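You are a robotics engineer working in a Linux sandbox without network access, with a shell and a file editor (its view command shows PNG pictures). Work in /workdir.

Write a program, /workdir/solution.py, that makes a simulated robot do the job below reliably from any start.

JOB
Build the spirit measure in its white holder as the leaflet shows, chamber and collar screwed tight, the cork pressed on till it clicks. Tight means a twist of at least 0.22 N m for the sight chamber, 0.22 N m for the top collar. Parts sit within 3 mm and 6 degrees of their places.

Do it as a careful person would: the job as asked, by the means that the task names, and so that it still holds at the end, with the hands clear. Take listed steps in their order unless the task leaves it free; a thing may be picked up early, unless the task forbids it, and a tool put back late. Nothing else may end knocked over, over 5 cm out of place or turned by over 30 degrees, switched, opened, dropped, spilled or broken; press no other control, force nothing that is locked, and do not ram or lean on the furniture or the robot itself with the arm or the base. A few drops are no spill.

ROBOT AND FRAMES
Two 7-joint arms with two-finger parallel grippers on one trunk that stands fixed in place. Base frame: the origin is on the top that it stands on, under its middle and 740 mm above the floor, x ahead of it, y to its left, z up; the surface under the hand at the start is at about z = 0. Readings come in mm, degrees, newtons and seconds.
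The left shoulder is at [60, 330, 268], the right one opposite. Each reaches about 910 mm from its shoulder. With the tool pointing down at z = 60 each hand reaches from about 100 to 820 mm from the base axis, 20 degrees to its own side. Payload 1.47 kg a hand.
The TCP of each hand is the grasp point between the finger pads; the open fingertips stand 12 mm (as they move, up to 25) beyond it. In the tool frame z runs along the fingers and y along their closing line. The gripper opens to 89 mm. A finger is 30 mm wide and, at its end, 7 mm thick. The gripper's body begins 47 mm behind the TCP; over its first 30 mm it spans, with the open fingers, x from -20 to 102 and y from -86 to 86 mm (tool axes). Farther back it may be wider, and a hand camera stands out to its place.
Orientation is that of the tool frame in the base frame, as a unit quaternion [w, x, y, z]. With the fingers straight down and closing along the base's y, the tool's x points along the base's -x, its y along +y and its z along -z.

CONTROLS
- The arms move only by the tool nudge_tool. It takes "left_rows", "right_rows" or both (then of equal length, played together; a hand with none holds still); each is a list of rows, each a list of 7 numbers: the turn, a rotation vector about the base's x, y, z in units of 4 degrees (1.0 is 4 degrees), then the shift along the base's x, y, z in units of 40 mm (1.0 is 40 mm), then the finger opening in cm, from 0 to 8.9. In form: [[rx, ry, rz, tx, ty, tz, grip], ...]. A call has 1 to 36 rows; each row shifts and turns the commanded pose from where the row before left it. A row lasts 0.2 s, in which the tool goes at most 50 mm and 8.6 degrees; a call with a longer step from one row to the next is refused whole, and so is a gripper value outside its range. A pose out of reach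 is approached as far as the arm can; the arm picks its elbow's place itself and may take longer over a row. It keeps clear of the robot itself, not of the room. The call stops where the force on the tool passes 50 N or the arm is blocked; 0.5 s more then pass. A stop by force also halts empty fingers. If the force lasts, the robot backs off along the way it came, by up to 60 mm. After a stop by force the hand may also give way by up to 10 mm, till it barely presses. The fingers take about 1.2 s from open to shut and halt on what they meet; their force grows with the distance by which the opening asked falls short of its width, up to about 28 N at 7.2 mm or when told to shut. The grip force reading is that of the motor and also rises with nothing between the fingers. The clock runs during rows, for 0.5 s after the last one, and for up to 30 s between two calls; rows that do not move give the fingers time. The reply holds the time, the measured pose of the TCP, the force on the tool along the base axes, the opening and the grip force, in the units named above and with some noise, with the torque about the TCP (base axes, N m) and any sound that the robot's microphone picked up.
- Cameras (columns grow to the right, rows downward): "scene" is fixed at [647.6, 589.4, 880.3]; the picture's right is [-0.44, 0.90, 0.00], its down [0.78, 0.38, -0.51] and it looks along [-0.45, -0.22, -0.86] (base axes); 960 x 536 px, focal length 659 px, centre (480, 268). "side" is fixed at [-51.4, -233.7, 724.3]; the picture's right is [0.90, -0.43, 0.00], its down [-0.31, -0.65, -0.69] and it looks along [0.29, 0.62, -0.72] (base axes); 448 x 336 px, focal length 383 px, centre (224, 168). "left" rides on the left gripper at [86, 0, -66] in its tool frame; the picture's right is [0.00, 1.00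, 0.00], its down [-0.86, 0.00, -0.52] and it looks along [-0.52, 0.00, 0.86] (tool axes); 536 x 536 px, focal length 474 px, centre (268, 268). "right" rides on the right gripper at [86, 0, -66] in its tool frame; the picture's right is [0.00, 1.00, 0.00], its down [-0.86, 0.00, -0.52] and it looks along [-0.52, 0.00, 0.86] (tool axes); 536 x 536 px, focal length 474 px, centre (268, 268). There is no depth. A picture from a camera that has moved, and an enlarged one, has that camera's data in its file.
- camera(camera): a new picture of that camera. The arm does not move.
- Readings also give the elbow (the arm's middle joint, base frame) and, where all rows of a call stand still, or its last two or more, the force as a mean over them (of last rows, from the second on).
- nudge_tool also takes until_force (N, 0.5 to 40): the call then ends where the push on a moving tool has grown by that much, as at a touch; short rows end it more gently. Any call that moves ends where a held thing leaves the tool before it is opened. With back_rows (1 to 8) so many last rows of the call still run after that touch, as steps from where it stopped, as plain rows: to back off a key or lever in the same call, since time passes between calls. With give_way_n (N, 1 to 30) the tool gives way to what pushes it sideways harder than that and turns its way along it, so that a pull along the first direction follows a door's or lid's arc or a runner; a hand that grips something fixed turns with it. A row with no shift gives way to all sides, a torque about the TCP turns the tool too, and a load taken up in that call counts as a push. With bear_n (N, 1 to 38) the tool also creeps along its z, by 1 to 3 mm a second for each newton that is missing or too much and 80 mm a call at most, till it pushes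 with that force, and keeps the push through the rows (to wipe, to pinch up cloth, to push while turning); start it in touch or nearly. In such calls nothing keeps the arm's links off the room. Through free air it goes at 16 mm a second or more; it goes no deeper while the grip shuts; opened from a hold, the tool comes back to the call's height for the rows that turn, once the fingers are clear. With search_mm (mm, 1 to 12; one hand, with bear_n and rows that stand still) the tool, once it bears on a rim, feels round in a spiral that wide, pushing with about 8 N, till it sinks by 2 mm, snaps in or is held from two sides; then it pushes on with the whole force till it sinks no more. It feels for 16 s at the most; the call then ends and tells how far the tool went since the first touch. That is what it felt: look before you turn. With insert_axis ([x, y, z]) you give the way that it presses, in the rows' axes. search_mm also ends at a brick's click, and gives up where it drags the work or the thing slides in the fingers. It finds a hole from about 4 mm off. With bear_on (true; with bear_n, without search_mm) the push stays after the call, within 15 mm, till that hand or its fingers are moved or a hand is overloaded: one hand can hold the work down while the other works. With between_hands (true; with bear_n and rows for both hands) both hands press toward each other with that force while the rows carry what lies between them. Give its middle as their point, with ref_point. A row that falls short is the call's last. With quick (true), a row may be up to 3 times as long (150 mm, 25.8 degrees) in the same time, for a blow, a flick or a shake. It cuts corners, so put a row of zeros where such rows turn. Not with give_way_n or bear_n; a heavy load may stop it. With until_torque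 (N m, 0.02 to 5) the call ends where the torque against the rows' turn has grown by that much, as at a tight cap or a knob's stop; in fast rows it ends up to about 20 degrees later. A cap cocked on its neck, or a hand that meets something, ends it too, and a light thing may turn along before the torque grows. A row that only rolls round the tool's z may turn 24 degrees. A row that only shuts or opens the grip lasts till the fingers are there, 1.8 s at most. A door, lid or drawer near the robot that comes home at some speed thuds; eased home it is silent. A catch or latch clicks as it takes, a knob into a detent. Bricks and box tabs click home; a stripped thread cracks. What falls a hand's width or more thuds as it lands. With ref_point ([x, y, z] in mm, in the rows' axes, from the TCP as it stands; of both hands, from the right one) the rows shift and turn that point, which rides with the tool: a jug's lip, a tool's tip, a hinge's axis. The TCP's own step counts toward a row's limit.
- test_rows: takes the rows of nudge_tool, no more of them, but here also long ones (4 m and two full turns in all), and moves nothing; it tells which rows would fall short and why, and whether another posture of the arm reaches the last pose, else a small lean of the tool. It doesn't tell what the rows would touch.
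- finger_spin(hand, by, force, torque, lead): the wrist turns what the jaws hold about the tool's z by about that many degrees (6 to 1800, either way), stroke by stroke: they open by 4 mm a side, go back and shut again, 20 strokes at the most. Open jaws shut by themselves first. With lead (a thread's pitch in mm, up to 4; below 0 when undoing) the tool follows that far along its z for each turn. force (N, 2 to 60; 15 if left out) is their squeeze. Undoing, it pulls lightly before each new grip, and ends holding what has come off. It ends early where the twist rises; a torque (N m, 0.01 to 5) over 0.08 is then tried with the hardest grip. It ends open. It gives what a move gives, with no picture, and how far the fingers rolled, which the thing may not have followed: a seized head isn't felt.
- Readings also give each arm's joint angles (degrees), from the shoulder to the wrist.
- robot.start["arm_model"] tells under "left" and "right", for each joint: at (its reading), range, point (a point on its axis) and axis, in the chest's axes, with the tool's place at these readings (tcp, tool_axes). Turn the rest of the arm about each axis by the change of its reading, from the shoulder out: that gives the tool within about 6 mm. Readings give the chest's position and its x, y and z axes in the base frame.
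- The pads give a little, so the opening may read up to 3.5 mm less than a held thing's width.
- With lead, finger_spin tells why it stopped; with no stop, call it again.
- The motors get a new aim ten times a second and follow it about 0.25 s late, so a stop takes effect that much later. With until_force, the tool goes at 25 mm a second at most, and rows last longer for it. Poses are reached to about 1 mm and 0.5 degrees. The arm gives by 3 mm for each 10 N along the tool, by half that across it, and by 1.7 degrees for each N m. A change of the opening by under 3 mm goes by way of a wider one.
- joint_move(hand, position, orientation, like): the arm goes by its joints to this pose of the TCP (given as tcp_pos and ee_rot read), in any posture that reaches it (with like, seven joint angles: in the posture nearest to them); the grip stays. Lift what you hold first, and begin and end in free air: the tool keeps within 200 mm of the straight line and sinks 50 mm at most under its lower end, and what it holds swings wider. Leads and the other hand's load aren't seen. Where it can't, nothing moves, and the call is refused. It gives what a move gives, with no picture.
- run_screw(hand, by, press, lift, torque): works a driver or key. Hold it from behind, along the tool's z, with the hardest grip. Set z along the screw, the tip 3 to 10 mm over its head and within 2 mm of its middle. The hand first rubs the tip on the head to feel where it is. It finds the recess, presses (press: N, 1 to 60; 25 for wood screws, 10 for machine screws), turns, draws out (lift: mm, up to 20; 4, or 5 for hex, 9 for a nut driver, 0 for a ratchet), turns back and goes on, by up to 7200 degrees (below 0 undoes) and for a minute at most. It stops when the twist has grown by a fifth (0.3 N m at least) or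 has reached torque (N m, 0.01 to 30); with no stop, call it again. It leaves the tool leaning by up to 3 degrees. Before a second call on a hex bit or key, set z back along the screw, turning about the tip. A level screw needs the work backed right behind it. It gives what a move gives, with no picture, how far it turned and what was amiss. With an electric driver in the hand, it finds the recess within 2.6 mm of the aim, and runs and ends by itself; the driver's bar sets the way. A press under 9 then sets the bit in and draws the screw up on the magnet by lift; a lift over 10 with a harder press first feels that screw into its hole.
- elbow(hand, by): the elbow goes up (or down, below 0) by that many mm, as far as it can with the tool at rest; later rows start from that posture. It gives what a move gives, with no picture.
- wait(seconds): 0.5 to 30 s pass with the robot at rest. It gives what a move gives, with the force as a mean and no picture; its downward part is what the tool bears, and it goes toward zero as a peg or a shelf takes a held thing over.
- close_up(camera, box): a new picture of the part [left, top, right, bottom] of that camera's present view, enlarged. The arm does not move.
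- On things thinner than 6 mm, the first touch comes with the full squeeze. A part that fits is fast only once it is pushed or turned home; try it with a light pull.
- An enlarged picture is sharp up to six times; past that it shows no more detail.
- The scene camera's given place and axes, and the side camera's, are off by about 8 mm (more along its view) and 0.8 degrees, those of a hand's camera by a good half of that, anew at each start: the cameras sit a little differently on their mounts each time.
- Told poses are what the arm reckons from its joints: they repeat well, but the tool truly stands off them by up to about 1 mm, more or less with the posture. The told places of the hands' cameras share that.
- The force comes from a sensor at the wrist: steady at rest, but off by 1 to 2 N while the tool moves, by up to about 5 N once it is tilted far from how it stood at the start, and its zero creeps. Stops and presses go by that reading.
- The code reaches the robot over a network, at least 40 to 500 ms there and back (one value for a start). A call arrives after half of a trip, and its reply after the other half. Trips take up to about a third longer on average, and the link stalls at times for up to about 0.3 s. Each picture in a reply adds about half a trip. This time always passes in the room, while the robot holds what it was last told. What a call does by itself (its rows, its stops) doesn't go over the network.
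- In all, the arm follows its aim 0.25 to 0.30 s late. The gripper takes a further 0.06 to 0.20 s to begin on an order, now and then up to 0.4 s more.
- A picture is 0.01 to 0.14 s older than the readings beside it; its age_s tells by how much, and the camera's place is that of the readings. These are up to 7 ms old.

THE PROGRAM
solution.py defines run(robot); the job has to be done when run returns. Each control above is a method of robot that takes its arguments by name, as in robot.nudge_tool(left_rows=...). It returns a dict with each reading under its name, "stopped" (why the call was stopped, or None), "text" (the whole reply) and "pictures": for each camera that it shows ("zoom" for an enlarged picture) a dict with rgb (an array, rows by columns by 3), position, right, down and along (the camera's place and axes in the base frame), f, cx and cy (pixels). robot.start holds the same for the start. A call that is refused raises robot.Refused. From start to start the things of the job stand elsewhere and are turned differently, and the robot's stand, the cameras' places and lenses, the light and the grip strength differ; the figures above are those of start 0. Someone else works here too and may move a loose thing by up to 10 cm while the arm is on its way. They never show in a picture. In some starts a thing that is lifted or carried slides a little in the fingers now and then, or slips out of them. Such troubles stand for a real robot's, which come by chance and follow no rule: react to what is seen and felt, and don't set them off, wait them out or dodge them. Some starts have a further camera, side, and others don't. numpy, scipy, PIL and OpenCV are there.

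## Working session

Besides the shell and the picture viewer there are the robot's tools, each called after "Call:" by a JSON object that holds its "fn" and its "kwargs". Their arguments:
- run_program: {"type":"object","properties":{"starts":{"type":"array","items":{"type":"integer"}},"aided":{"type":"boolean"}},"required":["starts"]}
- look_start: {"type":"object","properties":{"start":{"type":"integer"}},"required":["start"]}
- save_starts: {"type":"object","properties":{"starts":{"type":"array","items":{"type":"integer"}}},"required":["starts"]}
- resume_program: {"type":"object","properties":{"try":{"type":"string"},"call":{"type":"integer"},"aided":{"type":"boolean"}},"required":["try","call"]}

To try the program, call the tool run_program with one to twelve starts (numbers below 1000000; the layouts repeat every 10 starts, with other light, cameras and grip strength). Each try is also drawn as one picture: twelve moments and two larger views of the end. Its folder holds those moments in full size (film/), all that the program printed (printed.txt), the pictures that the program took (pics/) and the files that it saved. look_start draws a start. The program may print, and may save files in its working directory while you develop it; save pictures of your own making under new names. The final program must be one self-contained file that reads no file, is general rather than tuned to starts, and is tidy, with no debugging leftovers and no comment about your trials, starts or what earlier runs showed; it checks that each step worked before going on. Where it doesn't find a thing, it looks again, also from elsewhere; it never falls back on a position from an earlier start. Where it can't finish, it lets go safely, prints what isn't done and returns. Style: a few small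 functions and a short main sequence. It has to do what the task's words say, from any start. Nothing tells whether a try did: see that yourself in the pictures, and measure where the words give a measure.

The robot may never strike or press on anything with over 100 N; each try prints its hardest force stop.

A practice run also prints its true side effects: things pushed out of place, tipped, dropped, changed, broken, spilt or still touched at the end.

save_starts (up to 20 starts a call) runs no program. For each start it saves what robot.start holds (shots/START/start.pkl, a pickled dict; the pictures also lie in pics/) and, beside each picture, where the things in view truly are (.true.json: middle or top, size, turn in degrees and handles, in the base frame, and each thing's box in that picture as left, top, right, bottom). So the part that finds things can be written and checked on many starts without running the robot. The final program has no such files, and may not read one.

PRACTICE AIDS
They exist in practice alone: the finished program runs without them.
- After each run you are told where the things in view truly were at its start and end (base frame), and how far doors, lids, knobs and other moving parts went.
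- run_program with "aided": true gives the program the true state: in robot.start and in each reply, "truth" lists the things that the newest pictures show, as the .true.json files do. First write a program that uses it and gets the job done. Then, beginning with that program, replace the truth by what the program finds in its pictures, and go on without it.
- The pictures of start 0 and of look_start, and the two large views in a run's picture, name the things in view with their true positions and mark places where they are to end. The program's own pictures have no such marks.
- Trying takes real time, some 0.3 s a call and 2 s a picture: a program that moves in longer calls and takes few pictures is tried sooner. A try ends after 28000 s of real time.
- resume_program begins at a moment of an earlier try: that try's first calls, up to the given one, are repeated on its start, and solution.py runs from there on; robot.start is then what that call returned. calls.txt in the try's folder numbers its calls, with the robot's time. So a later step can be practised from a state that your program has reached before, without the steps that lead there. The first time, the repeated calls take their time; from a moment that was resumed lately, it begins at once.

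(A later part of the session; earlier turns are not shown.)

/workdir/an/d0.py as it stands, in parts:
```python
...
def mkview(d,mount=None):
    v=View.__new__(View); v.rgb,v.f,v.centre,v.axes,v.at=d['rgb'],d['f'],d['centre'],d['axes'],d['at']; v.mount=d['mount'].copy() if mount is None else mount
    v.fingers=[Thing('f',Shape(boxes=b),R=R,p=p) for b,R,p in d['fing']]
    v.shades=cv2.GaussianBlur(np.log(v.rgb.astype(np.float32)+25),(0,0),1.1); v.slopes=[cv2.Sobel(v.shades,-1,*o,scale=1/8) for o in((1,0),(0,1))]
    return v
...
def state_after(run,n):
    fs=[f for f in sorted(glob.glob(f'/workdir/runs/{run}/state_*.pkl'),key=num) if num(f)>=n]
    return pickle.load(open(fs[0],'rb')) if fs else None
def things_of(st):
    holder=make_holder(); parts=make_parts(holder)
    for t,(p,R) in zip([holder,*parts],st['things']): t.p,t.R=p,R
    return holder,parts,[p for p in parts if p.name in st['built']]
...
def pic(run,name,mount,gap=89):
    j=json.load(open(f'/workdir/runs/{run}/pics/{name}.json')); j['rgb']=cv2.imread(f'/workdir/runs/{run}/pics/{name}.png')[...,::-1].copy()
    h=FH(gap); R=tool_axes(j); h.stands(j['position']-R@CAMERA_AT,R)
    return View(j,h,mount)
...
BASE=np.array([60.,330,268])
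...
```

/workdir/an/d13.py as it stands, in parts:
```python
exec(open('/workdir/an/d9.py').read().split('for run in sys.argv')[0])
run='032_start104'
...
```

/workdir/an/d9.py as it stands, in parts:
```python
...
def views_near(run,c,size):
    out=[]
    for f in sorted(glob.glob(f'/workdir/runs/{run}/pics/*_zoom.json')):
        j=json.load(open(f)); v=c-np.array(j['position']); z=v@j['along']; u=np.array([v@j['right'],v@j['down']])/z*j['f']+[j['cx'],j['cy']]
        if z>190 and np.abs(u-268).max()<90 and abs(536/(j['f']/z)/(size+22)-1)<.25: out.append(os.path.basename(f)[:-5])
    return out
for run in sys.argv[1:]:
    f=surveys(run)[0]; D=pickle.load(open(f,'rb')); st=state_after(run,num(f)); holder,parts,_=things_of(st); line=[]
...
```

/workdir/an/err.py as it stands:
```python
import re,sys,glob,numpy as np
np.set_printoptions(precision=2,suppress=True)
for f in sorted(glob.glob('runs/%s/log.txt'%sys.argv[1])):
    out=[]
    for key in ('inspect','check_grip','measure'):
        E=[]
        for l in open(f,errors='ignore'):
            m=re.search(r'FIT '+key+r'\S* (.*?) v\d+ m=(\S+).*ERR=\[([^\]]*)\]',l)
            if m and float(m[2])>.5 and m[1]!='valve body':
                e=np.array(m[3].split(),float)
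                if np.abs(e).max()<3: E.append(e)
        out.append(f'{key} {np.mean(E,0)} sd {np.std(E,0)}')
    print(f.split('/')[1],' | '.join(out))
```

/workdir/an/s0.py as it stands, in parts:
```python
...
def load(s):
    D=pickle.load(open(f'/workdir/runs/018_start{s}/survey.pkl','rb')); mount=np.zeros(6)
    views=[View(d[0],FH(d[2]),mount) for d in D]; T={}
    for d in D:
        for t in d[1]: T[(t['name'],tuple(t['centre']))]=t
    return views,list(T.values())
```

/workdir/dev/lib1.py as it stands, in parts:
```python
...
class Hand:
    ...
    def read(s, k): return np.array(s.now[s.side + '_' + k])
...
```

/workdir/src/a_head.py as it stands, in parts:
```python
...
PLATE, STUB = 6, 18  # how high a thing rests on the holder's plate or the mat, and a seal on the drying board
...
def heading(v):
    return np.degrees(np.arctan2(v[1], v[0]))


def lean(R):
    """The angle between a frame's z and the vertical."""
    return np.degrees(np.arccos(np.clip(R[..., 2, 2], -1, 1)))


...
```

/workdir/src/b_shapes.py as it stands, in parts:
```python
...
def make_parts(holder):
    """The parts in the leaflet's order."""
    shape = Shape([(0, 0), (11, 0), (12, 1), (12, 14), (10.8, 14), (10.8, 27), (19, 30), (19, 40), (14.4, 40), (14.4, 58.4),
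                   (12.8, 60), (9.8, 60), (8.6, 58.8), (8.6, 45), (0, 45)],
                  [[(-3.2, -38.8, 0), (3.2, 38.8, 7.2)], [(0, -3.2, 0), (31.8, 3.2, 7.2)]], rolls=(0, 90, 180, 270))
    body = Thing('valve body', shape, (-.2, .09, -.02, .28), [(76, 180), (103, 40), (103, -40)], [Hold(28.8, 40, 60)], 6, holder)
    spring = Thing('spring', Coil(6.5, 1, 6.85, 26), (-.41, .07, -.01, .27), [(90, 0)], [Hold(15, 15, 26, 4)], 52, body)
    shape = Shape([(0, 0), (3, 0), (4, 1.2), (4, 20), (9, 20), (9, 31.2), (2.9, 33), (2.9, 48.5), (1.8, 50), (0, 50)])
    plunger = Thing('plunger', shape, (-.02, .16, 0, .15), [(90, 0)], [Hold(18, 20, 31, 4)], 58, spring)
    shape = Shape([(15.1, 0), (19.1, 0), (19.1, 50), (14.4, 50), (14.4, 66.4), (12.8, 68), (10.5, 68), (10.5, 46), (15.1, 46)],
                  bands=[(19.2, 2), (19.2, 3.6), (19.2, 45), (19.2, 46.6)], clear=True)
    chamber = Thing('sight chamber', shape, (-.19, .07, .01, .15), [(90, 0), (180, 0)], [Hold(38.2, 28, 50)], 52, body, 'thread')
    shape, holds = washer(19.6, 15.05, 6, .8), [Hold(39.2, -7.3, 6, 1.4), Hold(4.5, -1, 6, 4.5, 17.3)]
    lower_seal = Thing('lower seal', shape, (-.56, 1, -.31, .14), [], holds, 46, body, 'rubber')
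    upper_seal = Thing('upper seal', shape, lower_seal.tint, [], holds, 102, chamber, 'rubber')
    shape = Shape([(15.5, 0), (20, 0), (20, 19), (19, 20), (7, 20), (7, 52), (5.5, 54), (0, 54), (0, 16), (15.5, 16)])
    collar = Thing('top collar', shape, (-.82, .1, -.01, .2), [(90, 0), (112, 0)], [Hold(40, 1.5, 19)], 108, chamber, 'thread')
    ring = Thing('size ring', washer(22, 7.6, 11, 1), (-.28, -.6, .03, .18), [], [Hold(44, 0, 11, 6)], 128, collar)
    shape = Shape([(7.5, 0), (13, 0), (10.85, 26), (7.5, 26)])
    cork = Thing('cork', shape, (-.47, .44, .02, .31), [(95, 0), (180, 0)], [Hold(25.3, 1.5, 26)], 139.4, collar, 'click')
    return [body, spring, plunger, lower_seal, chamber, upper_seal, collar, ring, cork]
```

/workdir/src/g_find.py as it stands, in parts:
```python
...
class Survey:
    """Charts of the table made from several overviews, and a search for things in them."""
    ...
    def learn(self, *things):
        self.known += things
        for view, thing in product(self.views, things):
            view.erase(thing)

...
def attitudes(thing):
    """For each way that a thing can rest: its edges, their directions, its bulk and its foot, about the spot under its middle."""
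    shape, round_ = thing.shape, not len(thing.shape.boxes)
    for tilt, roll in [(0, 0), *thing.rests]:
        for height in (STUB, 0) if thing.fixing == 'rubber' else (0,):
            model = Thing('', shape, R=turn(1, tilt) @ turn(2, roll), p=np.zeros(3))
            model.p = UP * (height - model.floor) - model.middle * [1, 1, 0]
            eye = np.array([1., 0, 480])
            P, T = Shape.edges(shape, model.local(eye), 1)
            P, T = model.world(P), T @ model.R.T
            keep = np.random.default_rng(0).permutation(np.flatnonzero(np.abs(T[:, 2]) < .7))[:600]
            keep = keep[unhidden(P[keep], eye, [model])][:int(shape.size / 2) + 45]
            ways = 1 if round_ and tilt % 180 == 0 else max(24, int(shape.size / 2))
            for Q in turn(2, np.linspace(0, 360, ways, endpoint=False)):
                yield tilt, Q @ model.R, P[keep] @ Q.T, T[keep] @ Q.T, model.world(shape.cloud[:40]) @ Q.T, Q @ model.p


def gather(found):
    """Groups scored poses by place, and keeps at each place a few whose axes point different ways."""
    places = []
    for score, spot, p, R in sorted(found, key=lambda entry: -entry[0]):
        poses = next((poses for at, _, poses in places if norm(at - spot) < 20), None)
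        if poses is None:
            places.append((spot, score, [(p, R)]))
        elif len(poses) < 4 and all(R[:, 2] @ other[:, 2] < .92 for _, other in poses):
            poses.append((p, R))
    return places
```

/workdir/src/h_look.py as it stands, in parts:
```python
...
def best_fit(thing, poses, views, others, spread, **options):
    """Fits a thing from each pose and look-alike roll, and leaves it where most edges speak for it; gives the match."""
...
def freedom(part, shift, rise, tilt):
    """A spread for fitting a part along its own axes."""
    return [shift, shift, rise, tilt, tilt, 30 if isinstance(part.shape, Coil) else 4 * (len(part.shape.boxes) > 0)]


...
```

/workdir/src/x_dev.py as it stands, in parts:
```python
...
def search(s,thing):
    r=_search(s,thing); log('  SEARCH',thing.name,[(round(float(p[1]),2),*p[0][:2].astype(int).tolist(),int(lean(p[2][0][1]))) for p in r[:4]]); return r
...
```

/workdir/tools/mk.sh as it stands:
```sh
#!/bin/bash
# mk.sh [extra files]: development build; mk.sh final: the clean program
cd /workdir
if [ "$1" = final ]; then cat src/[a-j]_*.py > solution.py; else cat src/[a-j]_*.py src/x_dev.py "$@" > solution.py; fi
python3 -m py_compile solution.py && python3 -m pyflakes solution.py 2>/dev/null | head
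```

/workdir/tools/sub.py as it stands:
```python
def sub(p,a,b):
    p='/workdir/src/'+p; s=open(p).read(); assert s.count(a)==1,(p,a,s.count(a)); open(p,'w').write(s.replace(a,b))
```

```bash
cd /workdir && python3 - <<'EOF'
exec(open('tools/sub.py').read())
sub('b_shapes.py',"(-.56, 1, -.31, .14), [], holds","(-.56, 1, -.31, .14), [(20, 0)], holds")
sub('b_shapes.py',"lower_seal.tint, [], holds","lower_seal.tint, lower_seal.rests, holds")
sub('b_shapes.py',"(-.28, -.6, .03, .18), [], [Hold","(-.28, -.6, .03, .18), [(20, 0)], [Hold")
sub('g_find.py',"other[:, 2] < .92","other[:, 2] < .95")
sub('g_find.py',"for height in (STUB, 0) if thing.fixing == 'rubber' else (0,):","for height in (STUB, 0) if thing.fixing == 'rubber' and not tilt else (0,):")
EOF
tools/mk.sh; OMP_NUM_THREADS=1 python3 an/d4.py 'upper seal,lower seal,size ring' 035_start110 2>&1 | cut -c1-200
```

```text
035_start110 29 lower 0 0.58/0.10[292 482] | upper 0 0.56/0.10[292 482] | size  0 0.43/0.05[98 76] 7s
035_start110 223 size  0 0.39/0.05[222 296] 4s
035_start110 269 size  0 0.37/0.06[222 298] 4s
035_start110 425 size  0 0.42/0.07[278 456] 5s
035_start110 485 size  0 0.39/0.06[98 78] 4s
035_start110 545 size  0 0.30/0.02[96 80] 5s
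1380.028
```

```bash
cd /workdir && cat > an/d14.py <<'EOF'
exec(open('/workdir/an/d9.py').read().split('for run in sys.argv')[0])
run='035_start110'
for n in (425,485,545):
    D=pickle.load(open(f'runs/{run}/survey_{n}.pkl','rb')); st=state_after(run,400); holder,parts,built=things_of(st)
    views=[mkview(d,st['mount']) for d in D['views']]; S=Survey([(v,v.shades) for v in views],BASE); S.learn(holder,*built); seal=parts[5]
    r=S.search(seal); print(n,r[0][:2],[(int(lean(R)),int(heading(R[:,2])),p.round()) for p,R in r[0][2]])
    names=views_near(run,np.array([283,462,6.]),seal.shape.size); k=(425,485,545).index(n)
    vs=[pic(run,x,st['mount'].copy()) for x in names[2*k:2*k+2]]
    print(names,best_fit(seal,r[0][2],vs,[holder],freedom(seal,3,3,5)),seal.middle,lean(seal.R))
EOF
OMP_NUM_THREADS=1 python3 an/d14.py
```

```text
425 (array([284., 462.,   0.]), np.float64(0.601649463894313)) [(19, -120, array([284., 463.,   7.])), (0, 0, array([284., 462.,   0.])), (19, -59, array([284., 463.,   7.])), (19, 165, array([285., 462.,   7.]))]
['478_zoom', '481_zoom', '540_zoom', '543_zoom', '603_zoom', '606_zoom'] 0.752520071922669 [283.61 462.36   8.1 ] 20.07154160469007
485 (array([284., 462.,   0.]), np.float64(0.5615731140448194)) [(19, -120, array([284., 463.,   7.])), (0, 0, array([284., 464.,   0.])), (19, -59, array([284., 463.,   7.])), (19, 180, array([283., 464.,   7.]))]
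['478_zoom', '481_zoom', '540_zoom', '543_zoom', '603_zoom', '606_zoom'] 0.7608502985678547 [283.15 462.02   8.24] 20.085023811781944
545 (array([284., 462.,   0.]), np.float64(0.5923771141344578)) [(19, -135, array([285., 463.,   7.])), (19, -75, array([284., 463.,   7.])), (0, 0, array([282., 462.,   0.])), (19, 165, array([285., 462.,   7.]))]
['478_zoom', '481_zoom', '540_zoom', '543_zoom', '603_zoom', '606_zoom'] 0.7526547942303747 [283.23 461.85   8.28] 20.09117186905617
```

Call:
{"fn": "run_program", "kwargs": {"starts": [110,112,116,117,118,119], "aided": true}}

```text
start 110: the program ran to its end; ended at 651 s after 327 calls; force stops 0; side effects: none; picture: runs/036_start110/film.png
truly, at the start (base frame, mm): valve body middle [121.0, 202.0, 30.0], turned -70.0 degrees; valve spring middle [196.0, 595.0, 13.0], turned -118.0 degrees; plunger middle [147.0, 558.0, 25.0], turned 119.0 degrees; chamber seal middle [318.0, 580.0, 21.0], turned -3.0 degrees; chamber seal middle [314.0, 500.0, 21.0], turned -3.0 degrees; size ring middle [389.0, 370.0, 6.0], turned -146.0 degrees; sight chamber middle [221.0, 296.0, 34.0], turned -58.0 degrees; top collar middle [97.0, 79.0, 27.0], turned 56.0 degrees; bottle cork middle [216.0, 356.0, 13.0], turned -73.0 degrees; shaker mat middle [255.0, -15.0, 3.0], turned -90.0 degrees; linen organiser middle [152.0, 860.0, 18.0], turned -180.0 degrees; small shaker middle [250.0, -203.0, 68.0], turned -90.0 degrees; shaker leaflet middle [559.0, -230.0, 133.0], turned -90.0 degrees; measure leaflet middle [611.0, 313.0, 133.0], turned -89.0 degrees; divider middle [380.0, 695.0, 34.0], turned 180.0 degrees
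truly, at the end (base frame, mm): valve body middle [312.0, 350.0, 36.0], turned -89.0 degrees; chamber seal middle [306.0, 350.0, 49.0], turned -50.0 degrees; chamber seal middle [305.0, 350.0, 105.0], turned -21.0 degrees; size ring middle [306.0, 350.0, 134.0], turned -146.0 degrees; sight chamber middle [305.0, 350.0, 86.0], turned -52.0 degrees; top collar middle [305.0, 350.0, 135.0], turned 73.0 degrees; bottle cork middle [305.0, 350.0, 153.0], turned -118.0 degrees; drying board middle [356.0, 537.0, 16.0], turned -93.0 degrees; grip block middle [335.0, -430.0, 61.0], turned -90.0 degrees; measure leaflet middle [611.0, 313.0, 133.0], turned -89.0 degrees; mixing ball middle [335.0, -508.0, 26.0], turned 0.0 degrees; shaker tray middle [285.0, -430.0, 7.0], turned -90.0 degrees; divider middle [380.0, 695.0, 34.0], turned 180.0 degrees; neck seal middle [335.0, -352.0, 9.0], turned 0.0 degrees; divider rest middle [380.0, 695.0, 10.0], turned 180.0 degrees
t=651 real=914 calls=327

start 112: the program ran to its end; ended at 898 s after 374 calls; force stops 0; side effects: none; picture: runs/036_start112/film.png
truly, at the start (base frame, mm): valve body middle [369.0, 421.0, 30.0], turned 53.0 degrees; valve spring middle [417.0, 565.0, 13.0], turned 12.0 degrees; plunger middle [209.0, 464.0, 25.0], turned 100.0 degrees; chamber seal middle [235.0, 632.0, 21.0], turned -1.0 degrees; chamber seal middle [234.0, 552.0, 21.0], turned -1.0 degrees; size ring middle [151.0, 455.0, 6.0], turned 135.0 degrees; sight chamber middle [395.0, 173.0, 34.0], turned 94.0 degrees; top collar middle [252.0, 317.0, 27.0], turned 144.0 degrees; bottle cork middle [232.0, 257.0, 13.0], turned -166.0 degrees; shaker mat middle [255.0, 35.0, 3.0], turned -90.0 degrees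; small shaker middle [250.0, -153.0, 68.0], turned -90.0 degrees; shaker leaflet middle [559.0, -180.0, 133.0], turned -90.0 degrees; linen organiser middle [152.0, 910.0, 18.0], turned -180.0 degrees; drying board middle [274.0, 591.0, 16.0], turned -91.0 degrees; measure leaflet middle [572.0, 340.0, 133.0], turned -87.0 degrees; divider middle [380.0, 745.0, 34.0], turned 180.0 degrees
truly, at the end (base frame, mm): valve body middle [312.0, 400.0, 36.0], turned -89.0 degrees; valve spring middle [305.0, 400.0, 65.0], turned 44.0 degrees; plunger middle [305.0, 400.0, 83.0], turned 130.0 degrees; chamber seal middle [305.0, 401.0, 49.0], turned -44.0 degrees; chamber seal middle [305.0, 399.0, 105.0], turned -76.0 degrees; size ring middle [305.0, 400.0, 134.0], turned 164.0 degrees; sight chamber middle [305.0, 400.0, 86.0], turned 114.0 degrees; top collar middle [305.0, 400.0, 135.0], turned 163.0 degrees; bottle cork middle [305.0, 400.0, 153.0], turned -136.0 degrees; measure leaflet middle [572.0, 340.0, 133.0], turned -87.0 degrees; drying board middle [274.0, 591.0, 16.0], turned -91.0 degrees; grip block middle [335.0, -380.0, 61.0], turned -90.0 degrees; mixing ball middle [335.0, -458.0, 26.0], turned 0.0 degrees; shaker tray middle [285.0, -380.0, 7.0], turned -90.0 degrees; divider middle [380.0, 745.0, 34.0], turned 180.0 degrees; neck seal middle [335.0, -302.0, 9.0], turned 0.0 degrees
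Setback: the spring is no longer where it was
t=898 real=1177 calls=374

start 116: the program ran to its end; ended at 673 s after 315 calls; force stops 0; side effects: none; picture: runs/036_start116/film.png
truly, at the start (base frame, mm): valve body middle [247.0, 273.0, 30.0], turned -141.0 degrees; valve spring middle [328.0, 352.0, 19.0], turned -17.0 degrees; plunger middle [252.0, 406.0, 25.0], turned -168.0 degrees; chamber seal middle [144.0, 579.0, 21.0], turned 24.0 degrees; chamber seal middle [176.0, 506.0, 21.0], turned 24.0 degrees; size ring middle [176.0, 383.0, 6.0], turned 47.0 degrees; sight chamber middle [395.0, 276.0, 34.0], turned 160.0 degrees; top collar middle [405.0, 395.0, 27.0], turned 37.0 degrees; bottle cork middle [352.0, 169.0, 13.0], turned -128.0 degrees; shaker leaflet middle [559.0, -180.0, 133.0], turned -90.0 degrees; shaker mat middle [255.0, 35.0, 3.0], turned -90.0 degrees; small shaker middle [250.0, -153.0, 68.0], turned -90.0 degrees; linen organiser middle [152.0, 910.0, 18.0], turned -180.0 degrees; drying board middle [197.0, 558.0, 16.0], turned -66.0 degrees; neck seal middle [335.0, -302.0, 9.0], turned 0.0 degrees; measure leaflet middle [578.0, 396.0, 133.0], turned -92.0 degrees
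truly, at the end (base frame, mm): valve body middle [312.0, 400.0, 36.0], turned -89.0 degrees; chamber seal middle [306.0, 401.0, 105.0], turned -38.0 degrees; chamber seal middle [305.0, 401.0, 49.0], turned -19.0 degrees; size ring middle [306.0, 400.0, 134.0], turned 32.0 degrees; sight chamber middle [305.0, 400.0, 86.0], turned 177.0 degrees; top collar middle [305.0, 400.0, 135.0], turned 29.0 degrees; bottle cork middle [305.0, 400.0, 153.0], turned -83.0 degrees; measure leaflet middle [578.0, 396.0, 133.0], turned -92.0 degrees; drying board middle [197.0, 558.0, 16.0], turned -66.0 degrees; grip block middle [335.0, -380.0, 61.0], turned -90.0 degrees; mixing ball middle [335.0, -458.0, 26.0], turned 0.0 degrees; shaker tray middle [285.0, -380.0, 7.0], turned -90.0 degrees; divider middle [380.0, 745.0, 34.0], turned 180.0 degrees; neck seal middle [335.0, -302.0, 9.0], turned 0.0 degrees
t=673 real=952 calls=315

start 117: the program ran to its end; ended at 1147 s after 559 calls; force stops 0; side effects: none; picture: runs/036_start117/film.png
truly, at the start (base frame, mm): valve body middle [233.0, 292.0, 30.0], turned 52.0 degrees; valve spring middle [240.0, 416.0, 7.0], turned -90.0 degrees; plunger middle [141.0, 580.0, 25.0], turned -48.0 degrees; chamber seal middle [256.0, 618.0, 21.0], turned -4.0 degrees; chamber seal middle [251.0, 538.0, 21.0], turned -4.0 degrees; size ring middle [381.0, 249.0, 6.0], turned -134.0 degrees; sight chamber middle [430.0, 426.0, 34.0], turned -102.0 degrees; top collar middle [415.0, 336.0, 27.0], turned 47.0 degrees; bottle cork middle [180.0, 213.0, 13.0], turned 12.0 degrees; shaker leaflet middle [559.0, -180.0, 133.0], turned -90.0 degrees; shaker mat middle [255.0, 35.0, 3.0], turned -90.0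 degrees; linen organiser middle [152.0, 910.0, 18.0], turned -180.0 degrees; small shaker middle [250.0, -153.0, 68.0], turned -90.0 degrees; drying board middle [293.0, 576.0, 16.0], turned -94.0 degrees; divider middle [380.0, 745.0, 34.0], turned 180.0 degrees; measure leaflet middle [599.0, 396.0, 133.0], turned -89.0 degrees
truly, at the end (base frame, mm): valve body middle [311.0, 399.0, 36.0], turned -89.0 degrees; valve spring middle [305.0, 399.0, 65.0], turned -102.0 degrees; plunger middle [305.0, 399.0, 83.0], turned -107.0 degrees; chamber seal middle [305.0, 398.0, 105.0], turned -67.0 degrees; chamber seal middle [305.0, 398.0, 49.0], turned -62.0 degrees; size ring middle [305.0, 399.0, 134.0], turned -89.0 degrees; sight chamber middle [305.0, 399.0, 86.0], turned -172.0 degrees; top collar middle [305.0, 399.0, 135.0], turned 85.0 degrees; bottle cork middle [305.0, 399.0, 153.0], turned 56.0 degrees; measure leaflet middle [599.0, 396.0, 133.0], turned -89.0 degrees; drying board middle [293.0, 576.0, 16.0], turned -94.0 degrees; grip block middle [335.0, -380.0, 61.0], turned -90.0 degrees; mixing ball middle [335.0, -458.0, 26.0], turned 0.0 degrees; shaker tray middle [285.0, -380.0, 7.0], turned -90.0 degrees; divider middle [380.0, 745.0, 34.0], turned 180.0 degrees; neck seal middle [335.0, -302.0, 9.0], turned 0.0 degrees
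Setback: the spring cannot be reached
Setback: the spring cannot be reached
Setback: the spring cannot be reached
Setback: the top collar is no longer where it was
t=1147 real=1687 calls=559

start 118: the program ran to its end; ended at 1254 s after 531 calls; force stops 0; side effects: none; picture: runs/036_start118/film.png
truly, at the start (base frame, mm): valve body middle [115.0, 614.0, 30.0], turned 0.0 degrees; valve spring middle [96.0, 419.0, 13.0], turned 78.0 degrees; plunger middle [141.0, 491.0, 25.0], turned -172.0 degrees; chamber seal middle [225.0, 653.0, 21.0], turned 8.0 degrees; chamber seal middle [236.0, 574.0, 21.0], turned 8.0 degrees; size ring middle [437.0, 436.0, 6.0], turned 60.0 degrees; sight chamber middle [248.0, 317.0, 34.0], turned -178.0 degrees; top collar middle [181.0, 345.0, 27.0], turned 107.0 degrees; bottle cork middle [395.0, 325.0, 13.0], turned -6.0 degrees; shaker leaflet middle [559.0, -130.0, 133.0], turned -90.0 degrees; shaker mat middle [255.0, 85.0, 3.0], turned -90.0 degrees; small shaker middle [250.0, -103.0, 68.0], turned -90.0 degrees; measure leaflet middle [592.0, 353.0, 133.0], turned -89.0 degrees; linen organiser middle [152.0, 960.0, 18.0], turned -180.0 degrees; drying board middle [270.0, 619.0, 16.0], turned -82.0 degrees; neck seal middle [335.0, -252.0, 9.0], turned 0.0 degrees
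truly, at the end (base frame, mm): valve body middle [312.0, 450.0, 36.0], turned -89.0 degrees; chamber seal middle [305.0, 450.0, 105.0], turned -58.0 degrees; chamber seal middle [306.0, 451.0, 49.0], turned -68.0 degrees; size ring middle [306.0, 450.0, 134.0], turned -3.0 degrees; sight chamber middle [305.0, 450.0, 86.0], turned 108.0 degrees; top collar middle [305.0, 450.0, 135.0], turned 95.0 degrees; bottle cork middle [305.0, 450.0, 153.0], turned 54.0 degrees; drying board middle [270.0, 619.0, 16.0], turned -82.0 degrees; measure leaflet middle [592.0, 353.0, 133.0], turned -89.0 degrees; grip block middle [335.0, -330.0, 61.0], turned -90.0 degrees; mixing ball middle [335.0, -408.0, 26.0], turned 0.0 degrees; shaker tray middle [285.0, -330.0, 7.0], turned -90.0 degrees; divider middle [380.0, 795.0, 34.0], turned 180.0 degrees
Setback: something is in the way of the fingers at the spring
Setback: something is in the way of the fingers at the spring
Setback: the lower seal is not seen on the measure
t=1254 real=1814 calls=531

start 119: the program ran to its end; ended at 694 s after 319 calls; force stops 0; side effects: none; picture: runs/036_start119/film.png
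truly, at the start (base frame, mm): valve body middle [158.0, 483.0, 30.0], turned 83.0 degrees; valve spring middle [340.0, 266.0, 13.0], turned -83.0 degrees; plunger middle [374.0, 675.0, 25.0], turned 167.0 degrees; chamber seal middle [262.0, 585.0, 21.0], turned 13.0 degrees; chamber seal middle [281.0, 507.0, 21.0], turned 13.0 degrees; size ring middle [322.0, 204.0, 6.0], turned 96.0 degrees; sight chamber middle [434.0, 415.0, 34.0], turned 73.0 degrees; top collar middle [233.0, 225.0, 27.0], turned 135.0 degrees; bottle cork middle [428.0, 323.0, 13.0], turned 81.0 degrees; linen organiser middle [152.0, 910.0, 18.0], turned -180.0 degrees; measure leaflet middle [589.0, 321.0, 133.0], turned -94.0 degrees; shaker leaflet middle [559.0, -180.0, 133.0], turned -90.0 degrees; shaker mat middle [255.0, 35.0, 3.0], turned -90.0 degrees; divider middle [380.0, 745.0, 34.0], turned 180.0 degrees; drying board middle [310.0, 555.0, 16.0], turned -77.0 degrees; small shaker middle [250.0, -153.0, 68.0], turned -90.0 degrees
truly, at the end (base frame, mm): valve body middle [311.0, 401.0, 36.0], turned -90.0 degrees; valve spring middle [305.0, 400.0, 65.0], turned -54.0 degrees; plunger middle [305.0, 400.0, 83.0], turned 137.0 degrees; chamber seal middle [305.0, 401.0, 49.0], turned -17.0 degrees; chamber seal middle [304.0, 401.0, 105.0], turned 53.0 degrees; size ring middle [305.0, 400.0, 134.0], turned 141.0 degrees; sight chamber middle [305.0, 401.0, 86.0], turned 63.0 degrees; top collar middle [305.0, 401.0, 135.0], turned 166.0 degrees; bottle cork middle [305.0, 401.0, 153.0], turned 95.0 degrees; drying board middle [310.0, 555.0, 16.0], turned -77.0 degrees; measure leaflet middle [589.0, 321.0, 133.0], turned -94.0 degrees; grip block middle [335.0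, -380.0, 61.0], turned -90.0 degrees; mixing ball middle [335.0, -458.0, 26.0], turned 0.0 degrees; shaker tray middle [285.0, -380.0, 7.0], turned -90.0 degrees; divider middle [380.0, 745.0, 34.0], turned 180.0 degrees; neck seal middle [335.0, -302.0, 9.0], turned 0.0 degrees
t=694 real=900 calls=319
```

```bash
cd /workdir; ls runs | tail -14; wc -l src/*.py; cat tools/sum.sh; tools/sum.sh runs/036_start117* | head -80
```

```text
033_start104
034_start104
035_start104
035_start110
035_start111
035_start112
035_start114
035_start115
036_start110
036_start112
036_start116
036_start117
036_start118
036_start119
   63 src/a_head.py
  159 src/b_shapes.py
   99 src/c_arm.py
   48 src/d_room.py
  129 src/e_hand.py
  152 src/f_eye.py
  159 src/g_find.py
   93 src/h_look.py
  147 src/i_grip.py
  225 src/j_build.py
   93 src/x_dev.py
   15 src/y_resume.py
 1382 total
#!/bin/bash
# sum.sh run_dir: key events
for d in "$@"; do echo "== $d"; 
grep -aE "SLID|TROUBLE|REFUSED|^PRESS|^LET_GO|^LOCATE|^SET_DOWN|^END|Traceback|Error|MOUNT| OFF " $d/log.txt | cut -c1-170
grep -aE "FIT" $d/log.txt | awk '{for(i=1;i<=NF;i++) if($i ~ /^m=/){m=substr($i,3); if(m+0<0.47) print}}' | cut -c1-170
grep -aE "^    #" $d/log.txt | grep -aE "thud|crack|blocked|left the tool|passed|50 N" | cut -c1-200
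cat $d/printed.txt | cut -c1-200
done
== runs/036_start117
LOCATE holder call 3 t=5 real=4
  MOUNT [ 436.  144. -519.  -81.  -27.   36.]
  TROUBLE in pick: the spring cannot be reached
  TROUBLE in add: the spring cannot be reached
LET_GO  call 115 t=234 real=338
LOCATE holder call 116 t=236 real=340
  TROUBLE in pick: the spring cannot be reached
  TROUBLE in add: the spring cannot be reached
LET_GO  call 157 t=320 real=448
LOCATE holder call 158 t=321 real=449
  TROUBLE in pick: the spring cannot be reached
  TROUBLE in add: the spring cannot be reached
LET_GO  call 199 t=408 real=562
LOCATE holder call 200 t=410 real=563
SET_DOWN  call 258 t=527 real=723
SET_DOWN  call 281 t=560 real=769
  SLID upper seal [0.3 0.1 0.5] 4.9
  TROUBLE in pick: the top collar is no longer where it was
  TROUBLE in add: the top collar is no longer where it was
LET_GO  call 425 t=852 real=1163
LOCATE holder call 426 t=854 real=1165
END t=1147 real=1687 calls=559 mem=555
  FIT seen_on_measure[0.36,0.36,0.37,0.39,0.38,0.37,0.28,0.27,0.25,0.35,0.28,0.24,0.38,0.38,0.37,0.37,0.41,0.38] spring v29 m=0.41 p=[304.3 402.5  46.5] d=[-0.3  2.  -5.4
  FIT seen_on_measure[0.34,0.35,0.35,0.38,0.35,0.35,0.23,0.19,0.21,0.25,0.24,0.28,0.35,0.36,0.38,0.35,0.35,0.33] spring v35 m=0.38 p=[303.4 403.7  46.6] d=[-1.1  3.7 -5.2
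  FIT seen_on_measure[0.36,0.35,0.38,0.36,0.35,0.36,0.27,0.28,0.26,0.27,0.25,0.26,0.39,0.37,0.41,0.38,0.4,0.38] spring v43 m=0.41 p=[304.3 401.   45.5] d=[-0.3  1.4 -5.8]
  FIT pick top collar v95 m=0.08 p=[415.  337.1  -0.2] d=[ 0.1  1.5 -0.2] lean=0.0 yaw=0 ERR=[-42.   45.1  -0.2] tilt=0
  FIT seen_on_measure[0.17,0.13,0.18] top collar v96 m=0.18 p=[303.6 400.3 103.8] d=[-1.5  0.4 -4.2] lean=8.3 yaw=-60 ERR=[-151.9  104.7  103.5] tilt=0
  FIT inspect[0.07,0.08] top collar v104 m=0.08 p=[416.7 336.7   0.7] d=[ 1.6 -0.4  0.9] lean=4.0 yaw=0 ERR=[-41.9  45.8   0.6] tilt=0
Setback: the spring cannot be reached
Setback: the spring cannot be reached
Setback: the spring cannot be reached
Setback: the top collar is no longer where it was
t=1147 real=1687 calls=559
```

```bash
cd /workdir; tools/sum.sh runs/036_start118* | head -70; OMP_NUM_THREADS=1 python3 an/err.py '036*' | tail -30
```

```text
== runs/036_start118
LOCATE holder call 3 t=6 real=4
  MOUNT [   44.  -183. -1154.   -47.    68.   -39.]
  TROUBLE in pick: something is in the way of the fingers at the spring
  TROUBLE in add: something is in the way of the fingers at the spring
LET_GO  call 141 t=349 real=479
LOCATE holder call 142 t=351 real=480
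  TROUBLE in pick: something is in the way of the fingers at the spring
  TROUBLE in add: something is in the way of the fingers at the spring
LET_GO  call 191 t=463 real=620
LOCATE holder call 192 t=465 real=622
  SLID spring [-3.5  0.3  0.4] 0.7
  SLID plunger [-2.2 -0.1  0. ] 0.3
  TROUBLE in add: the lower seal is not seen on the measure
LET_GO  call 306 t=681 real=907
LOCATE holder call 307 t=688 real=913
  SLID lower seal [-0.6  0.1  4.1] 4.9
  SLID lower seal [-2.5  0.1  0.2] 0.2
  SLID lower seal [-2.2 -0.1 -0.1] 3.9
  SLID lower seal [-2.2 -0.1 -0.8] 16.3
  SLID lower seal [-2.2 -0.3 -0.1] 4.7
  SLID lower seal [-2.2 -0.5 -0.1] 12.5
  SLID lower seal [-4.4 -0.1  2.6] 5.8
  SLID sight chamber [-2.  -0.1  0.3] 0.1
  SLID upper seal [-0.8 -0.1  0.7] 6.6
  SLID upper seal [-1.7  0.6  0.6] 8.6
END t=1254 real=1814 calls=531 mem=548
  FIT inspect[0.35,0.36,0.43,0.39,0.43,0.41,0.18,0.18,0.19,0.21,0.19,0.22,0.18,0.2,0.2,0.2,0.2,0.19,0.23,0.21,0.22,0.2,0.2,0.21,0.43,0.44,0.45,0.37,0.46,0.43] spring v21 
  FIT inspect[0.19,0.18,0.18,0.19,0.2,0.21,0.18,0.18,0.18,0.2,0.17,0.18,0.19,0.2,0.18,0.2,0.2,0.17,0.15,0.18,0.18,0.18,0.15,0.16,0.21,0.21,0.2,0.2,0.19,0.21] spring v23 m
  FIT inspect[0.21,0.19,0.21,0.2,0.19,0.18,0.17,0.17,0.16,0.18,0.18,0.18,0.11,0.16,0.17,0.15,0.15,0.13,0.17,0.17,0.16,0.16,0.17,0.17,0.21,0.21,0.24,0.2,0.21,0.23] spring 
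  FIT inspect[0.13,0.13,0.14,0.13,0.13,0.14,0.17,0.17,0.19,0.15,0.17,0.19,0.22,0.21,0.21,0.19,0.23,0.25] spring v27 m=0.25 p=[162.9 345.7   4.9] d=[ 4.9 11.7  4.9] lean=8
  FIT inspect[0.19,0.17,0.17,0.17,0.2,0.21,0.24,0.23,0.18,0.25,0.19,0.22,0.16,0.18,0.16,0.19,0.19,0.18,0.2,0.27,0.23,0.25,0.23,0.23,0.26,0.26,0.25,0.27,0.31,0.26] spring 
  FIT inspect[0.09,0.11,0.1,0.12,0.12,0.11,0.16,0.13,0.15,0.11,0.16,0.12,0.15,0.17,0.16,0.12,0.14,0.14,0.2,0.19,0.2,0.18,0.17,0.17,0.21,0.2,0.18,0.22,0.2,0.22] spring v31
  FIT seen_on_measure[0.38,0.38,0.36,0.37,0.38,0.38,0.33,0.29,0.28,0.29,0.28,0.27,0.39,0.39,0.4,0.41,0.39,0.38] spring v40 m=0.41 p=[306.3 443.2  49.7] d=[ 2.2 -6.2 -1.7]
  FIT seen_on_measure[0.35,0.34,0.35,0.38,0.38,0.33,0.23,0.24,0.31,0.28,0.28,0.32,0.36,0.35,0.38,0.4,0.36,0.38] spring v47 m=0.40 p=[303.8 449.6  45.8] d=[-0.1  0.9 -6.4]
  FIT check_grip lower seal v71 m=0.24 p=[304.1 449.2  66.2] d=[0.1 0.4 0.2] lean=2.7 yaw=-150 ERR=[0.9 1.2 5.2] tilt=17
  FIT check_grip lower seal v72 m=0.26 p=[306.3 449.6  67.9] d=[-0.2 -0.2 -0.2] lean=3.7 yaw=-150 ERR=[3.1 1.5 6.9] tilt=17
  FIT measure[0.32,0.37] lower seal v73 m=0.37 p=[303.5 448.8  42.8] d=[-1.3 -0.6 -3.2] lean=3.2 yaw=-150 ERR=[ -0.3  -0.2 -16.2] tilt=20
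  FIT check_grip lower seal v86 m=0.25 p=[304.1 448.6  61.5] d=[0.1 0.  0. ] lean=1.1 yaw=-177 ERR=[ 0.1  0.6 -0.5] tilt=17
  FIT check_grip lower seal v88 m=0.25 p=[306.4 449.   56.8] d=[0.  0.1 0.1] lean=1.5 yaw=-177 ERR=[ 1.4 -0.  -3.2] tilt=19
  FIT check_grip lower seal v89 m=0.28 p=[303.7 448.2  56.8] d=[ 0. -0.  0.] lean=5.3 yaw=-176 ERR=[-1.1 -0.8 -3.2] tilt=19
  FIT measure[0.32,0.32] lower seal v90 m=0.32 p=[303.4 448.9  46.9] d=[-1.  -0.3  0.9] lean=3.0 yaw=-177 ERR=[ -1.5  -0.  -13.1] tilt=19
  FIT check_grip lower seal v100 m=0.44 p=[303.2 450.   52.7] d=[-0.   0.  -0.1] lean=4.2 yaw=144 ERR=[-1.   1.2 -0.3] tilt=3
  FIT check_grip lower seal v101 m=0.46 p=[301.6 450.9  52. ] d=[ 0.  0. -0.] lean=5.6 yaw=144 ERR=[-2.7  2.1 -1.1] tilt=3
  FIT sight_base valve body v107 m=0.45 p=[304.8 449.8   6. ] d=[ 0.5 -0.5 -0. ] lean=0.4 yaw=0 ERR=[ 0.4  0.8 -0.1] tilt=0
Setback: something is in the way of the fingers at the spring
Setback: something is in the way of the fingers at the spring
Setback: the lower seal is not seen on the measure
t=1254 real=1814 calls=531
036_start110 inspect [ 0.34  0.24 -0.13] sd [0.48 0.64 0.53] | check_grip [ 0.03 -0.17  0.28] sd [0.48 0.41 0.49] | measure [0.29 0.23 0.1 ] sd [0.6  0.49 0.53]
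036_start112 inspect [-0.19  0.   -0.28] sd [0.31 0.38 0.44] | check_grip [-0.15  0.02  0.08] sd [0.34 0.38 0.45] | measure [ 0.01 -0.08 -0.04] sd [0.35 0.29 0.41]
036_start116 inspect [ 0.64 -0.5  -0.4 ] sd [0.48 0.37 0.39] | check_grip [ 0.36 -0.22  0.12] sd [0.56 0.44 0.32] | measure [ 0.32 -0.53 -0.09] sd [0.32 0.33 0.32]
036_start117 inspect [-0.15  0.29 -0.29] sd [0.32 0.3  0.58] | check_grip [-0.27  0.22 -0.26] sd [0.47 0.38 0.5 ] | measure [-0.39  0.27 -0.18] sd [0.38 0.1  0.45]
036_start118 inspect [-0.63 -0.26 -0.27] sd [0.73 0.3  0.58] | check_grip [-0.33  0.23 -0.48] sd [0.8  0.58 0.5 ] | measure [-0.47  0.43 -0.51] sd [0.99 0.62 0.56]
036_start119 inspect [-0.29 -0.25 -0.33] sd [0.43 0.46 0.54] | check_grip [0.1  0.17 0.44] sd [0.62 0.57 0.48] | measure [-0.54 -0.04 -0.03] sd [0.36 0.28 0.28]
```

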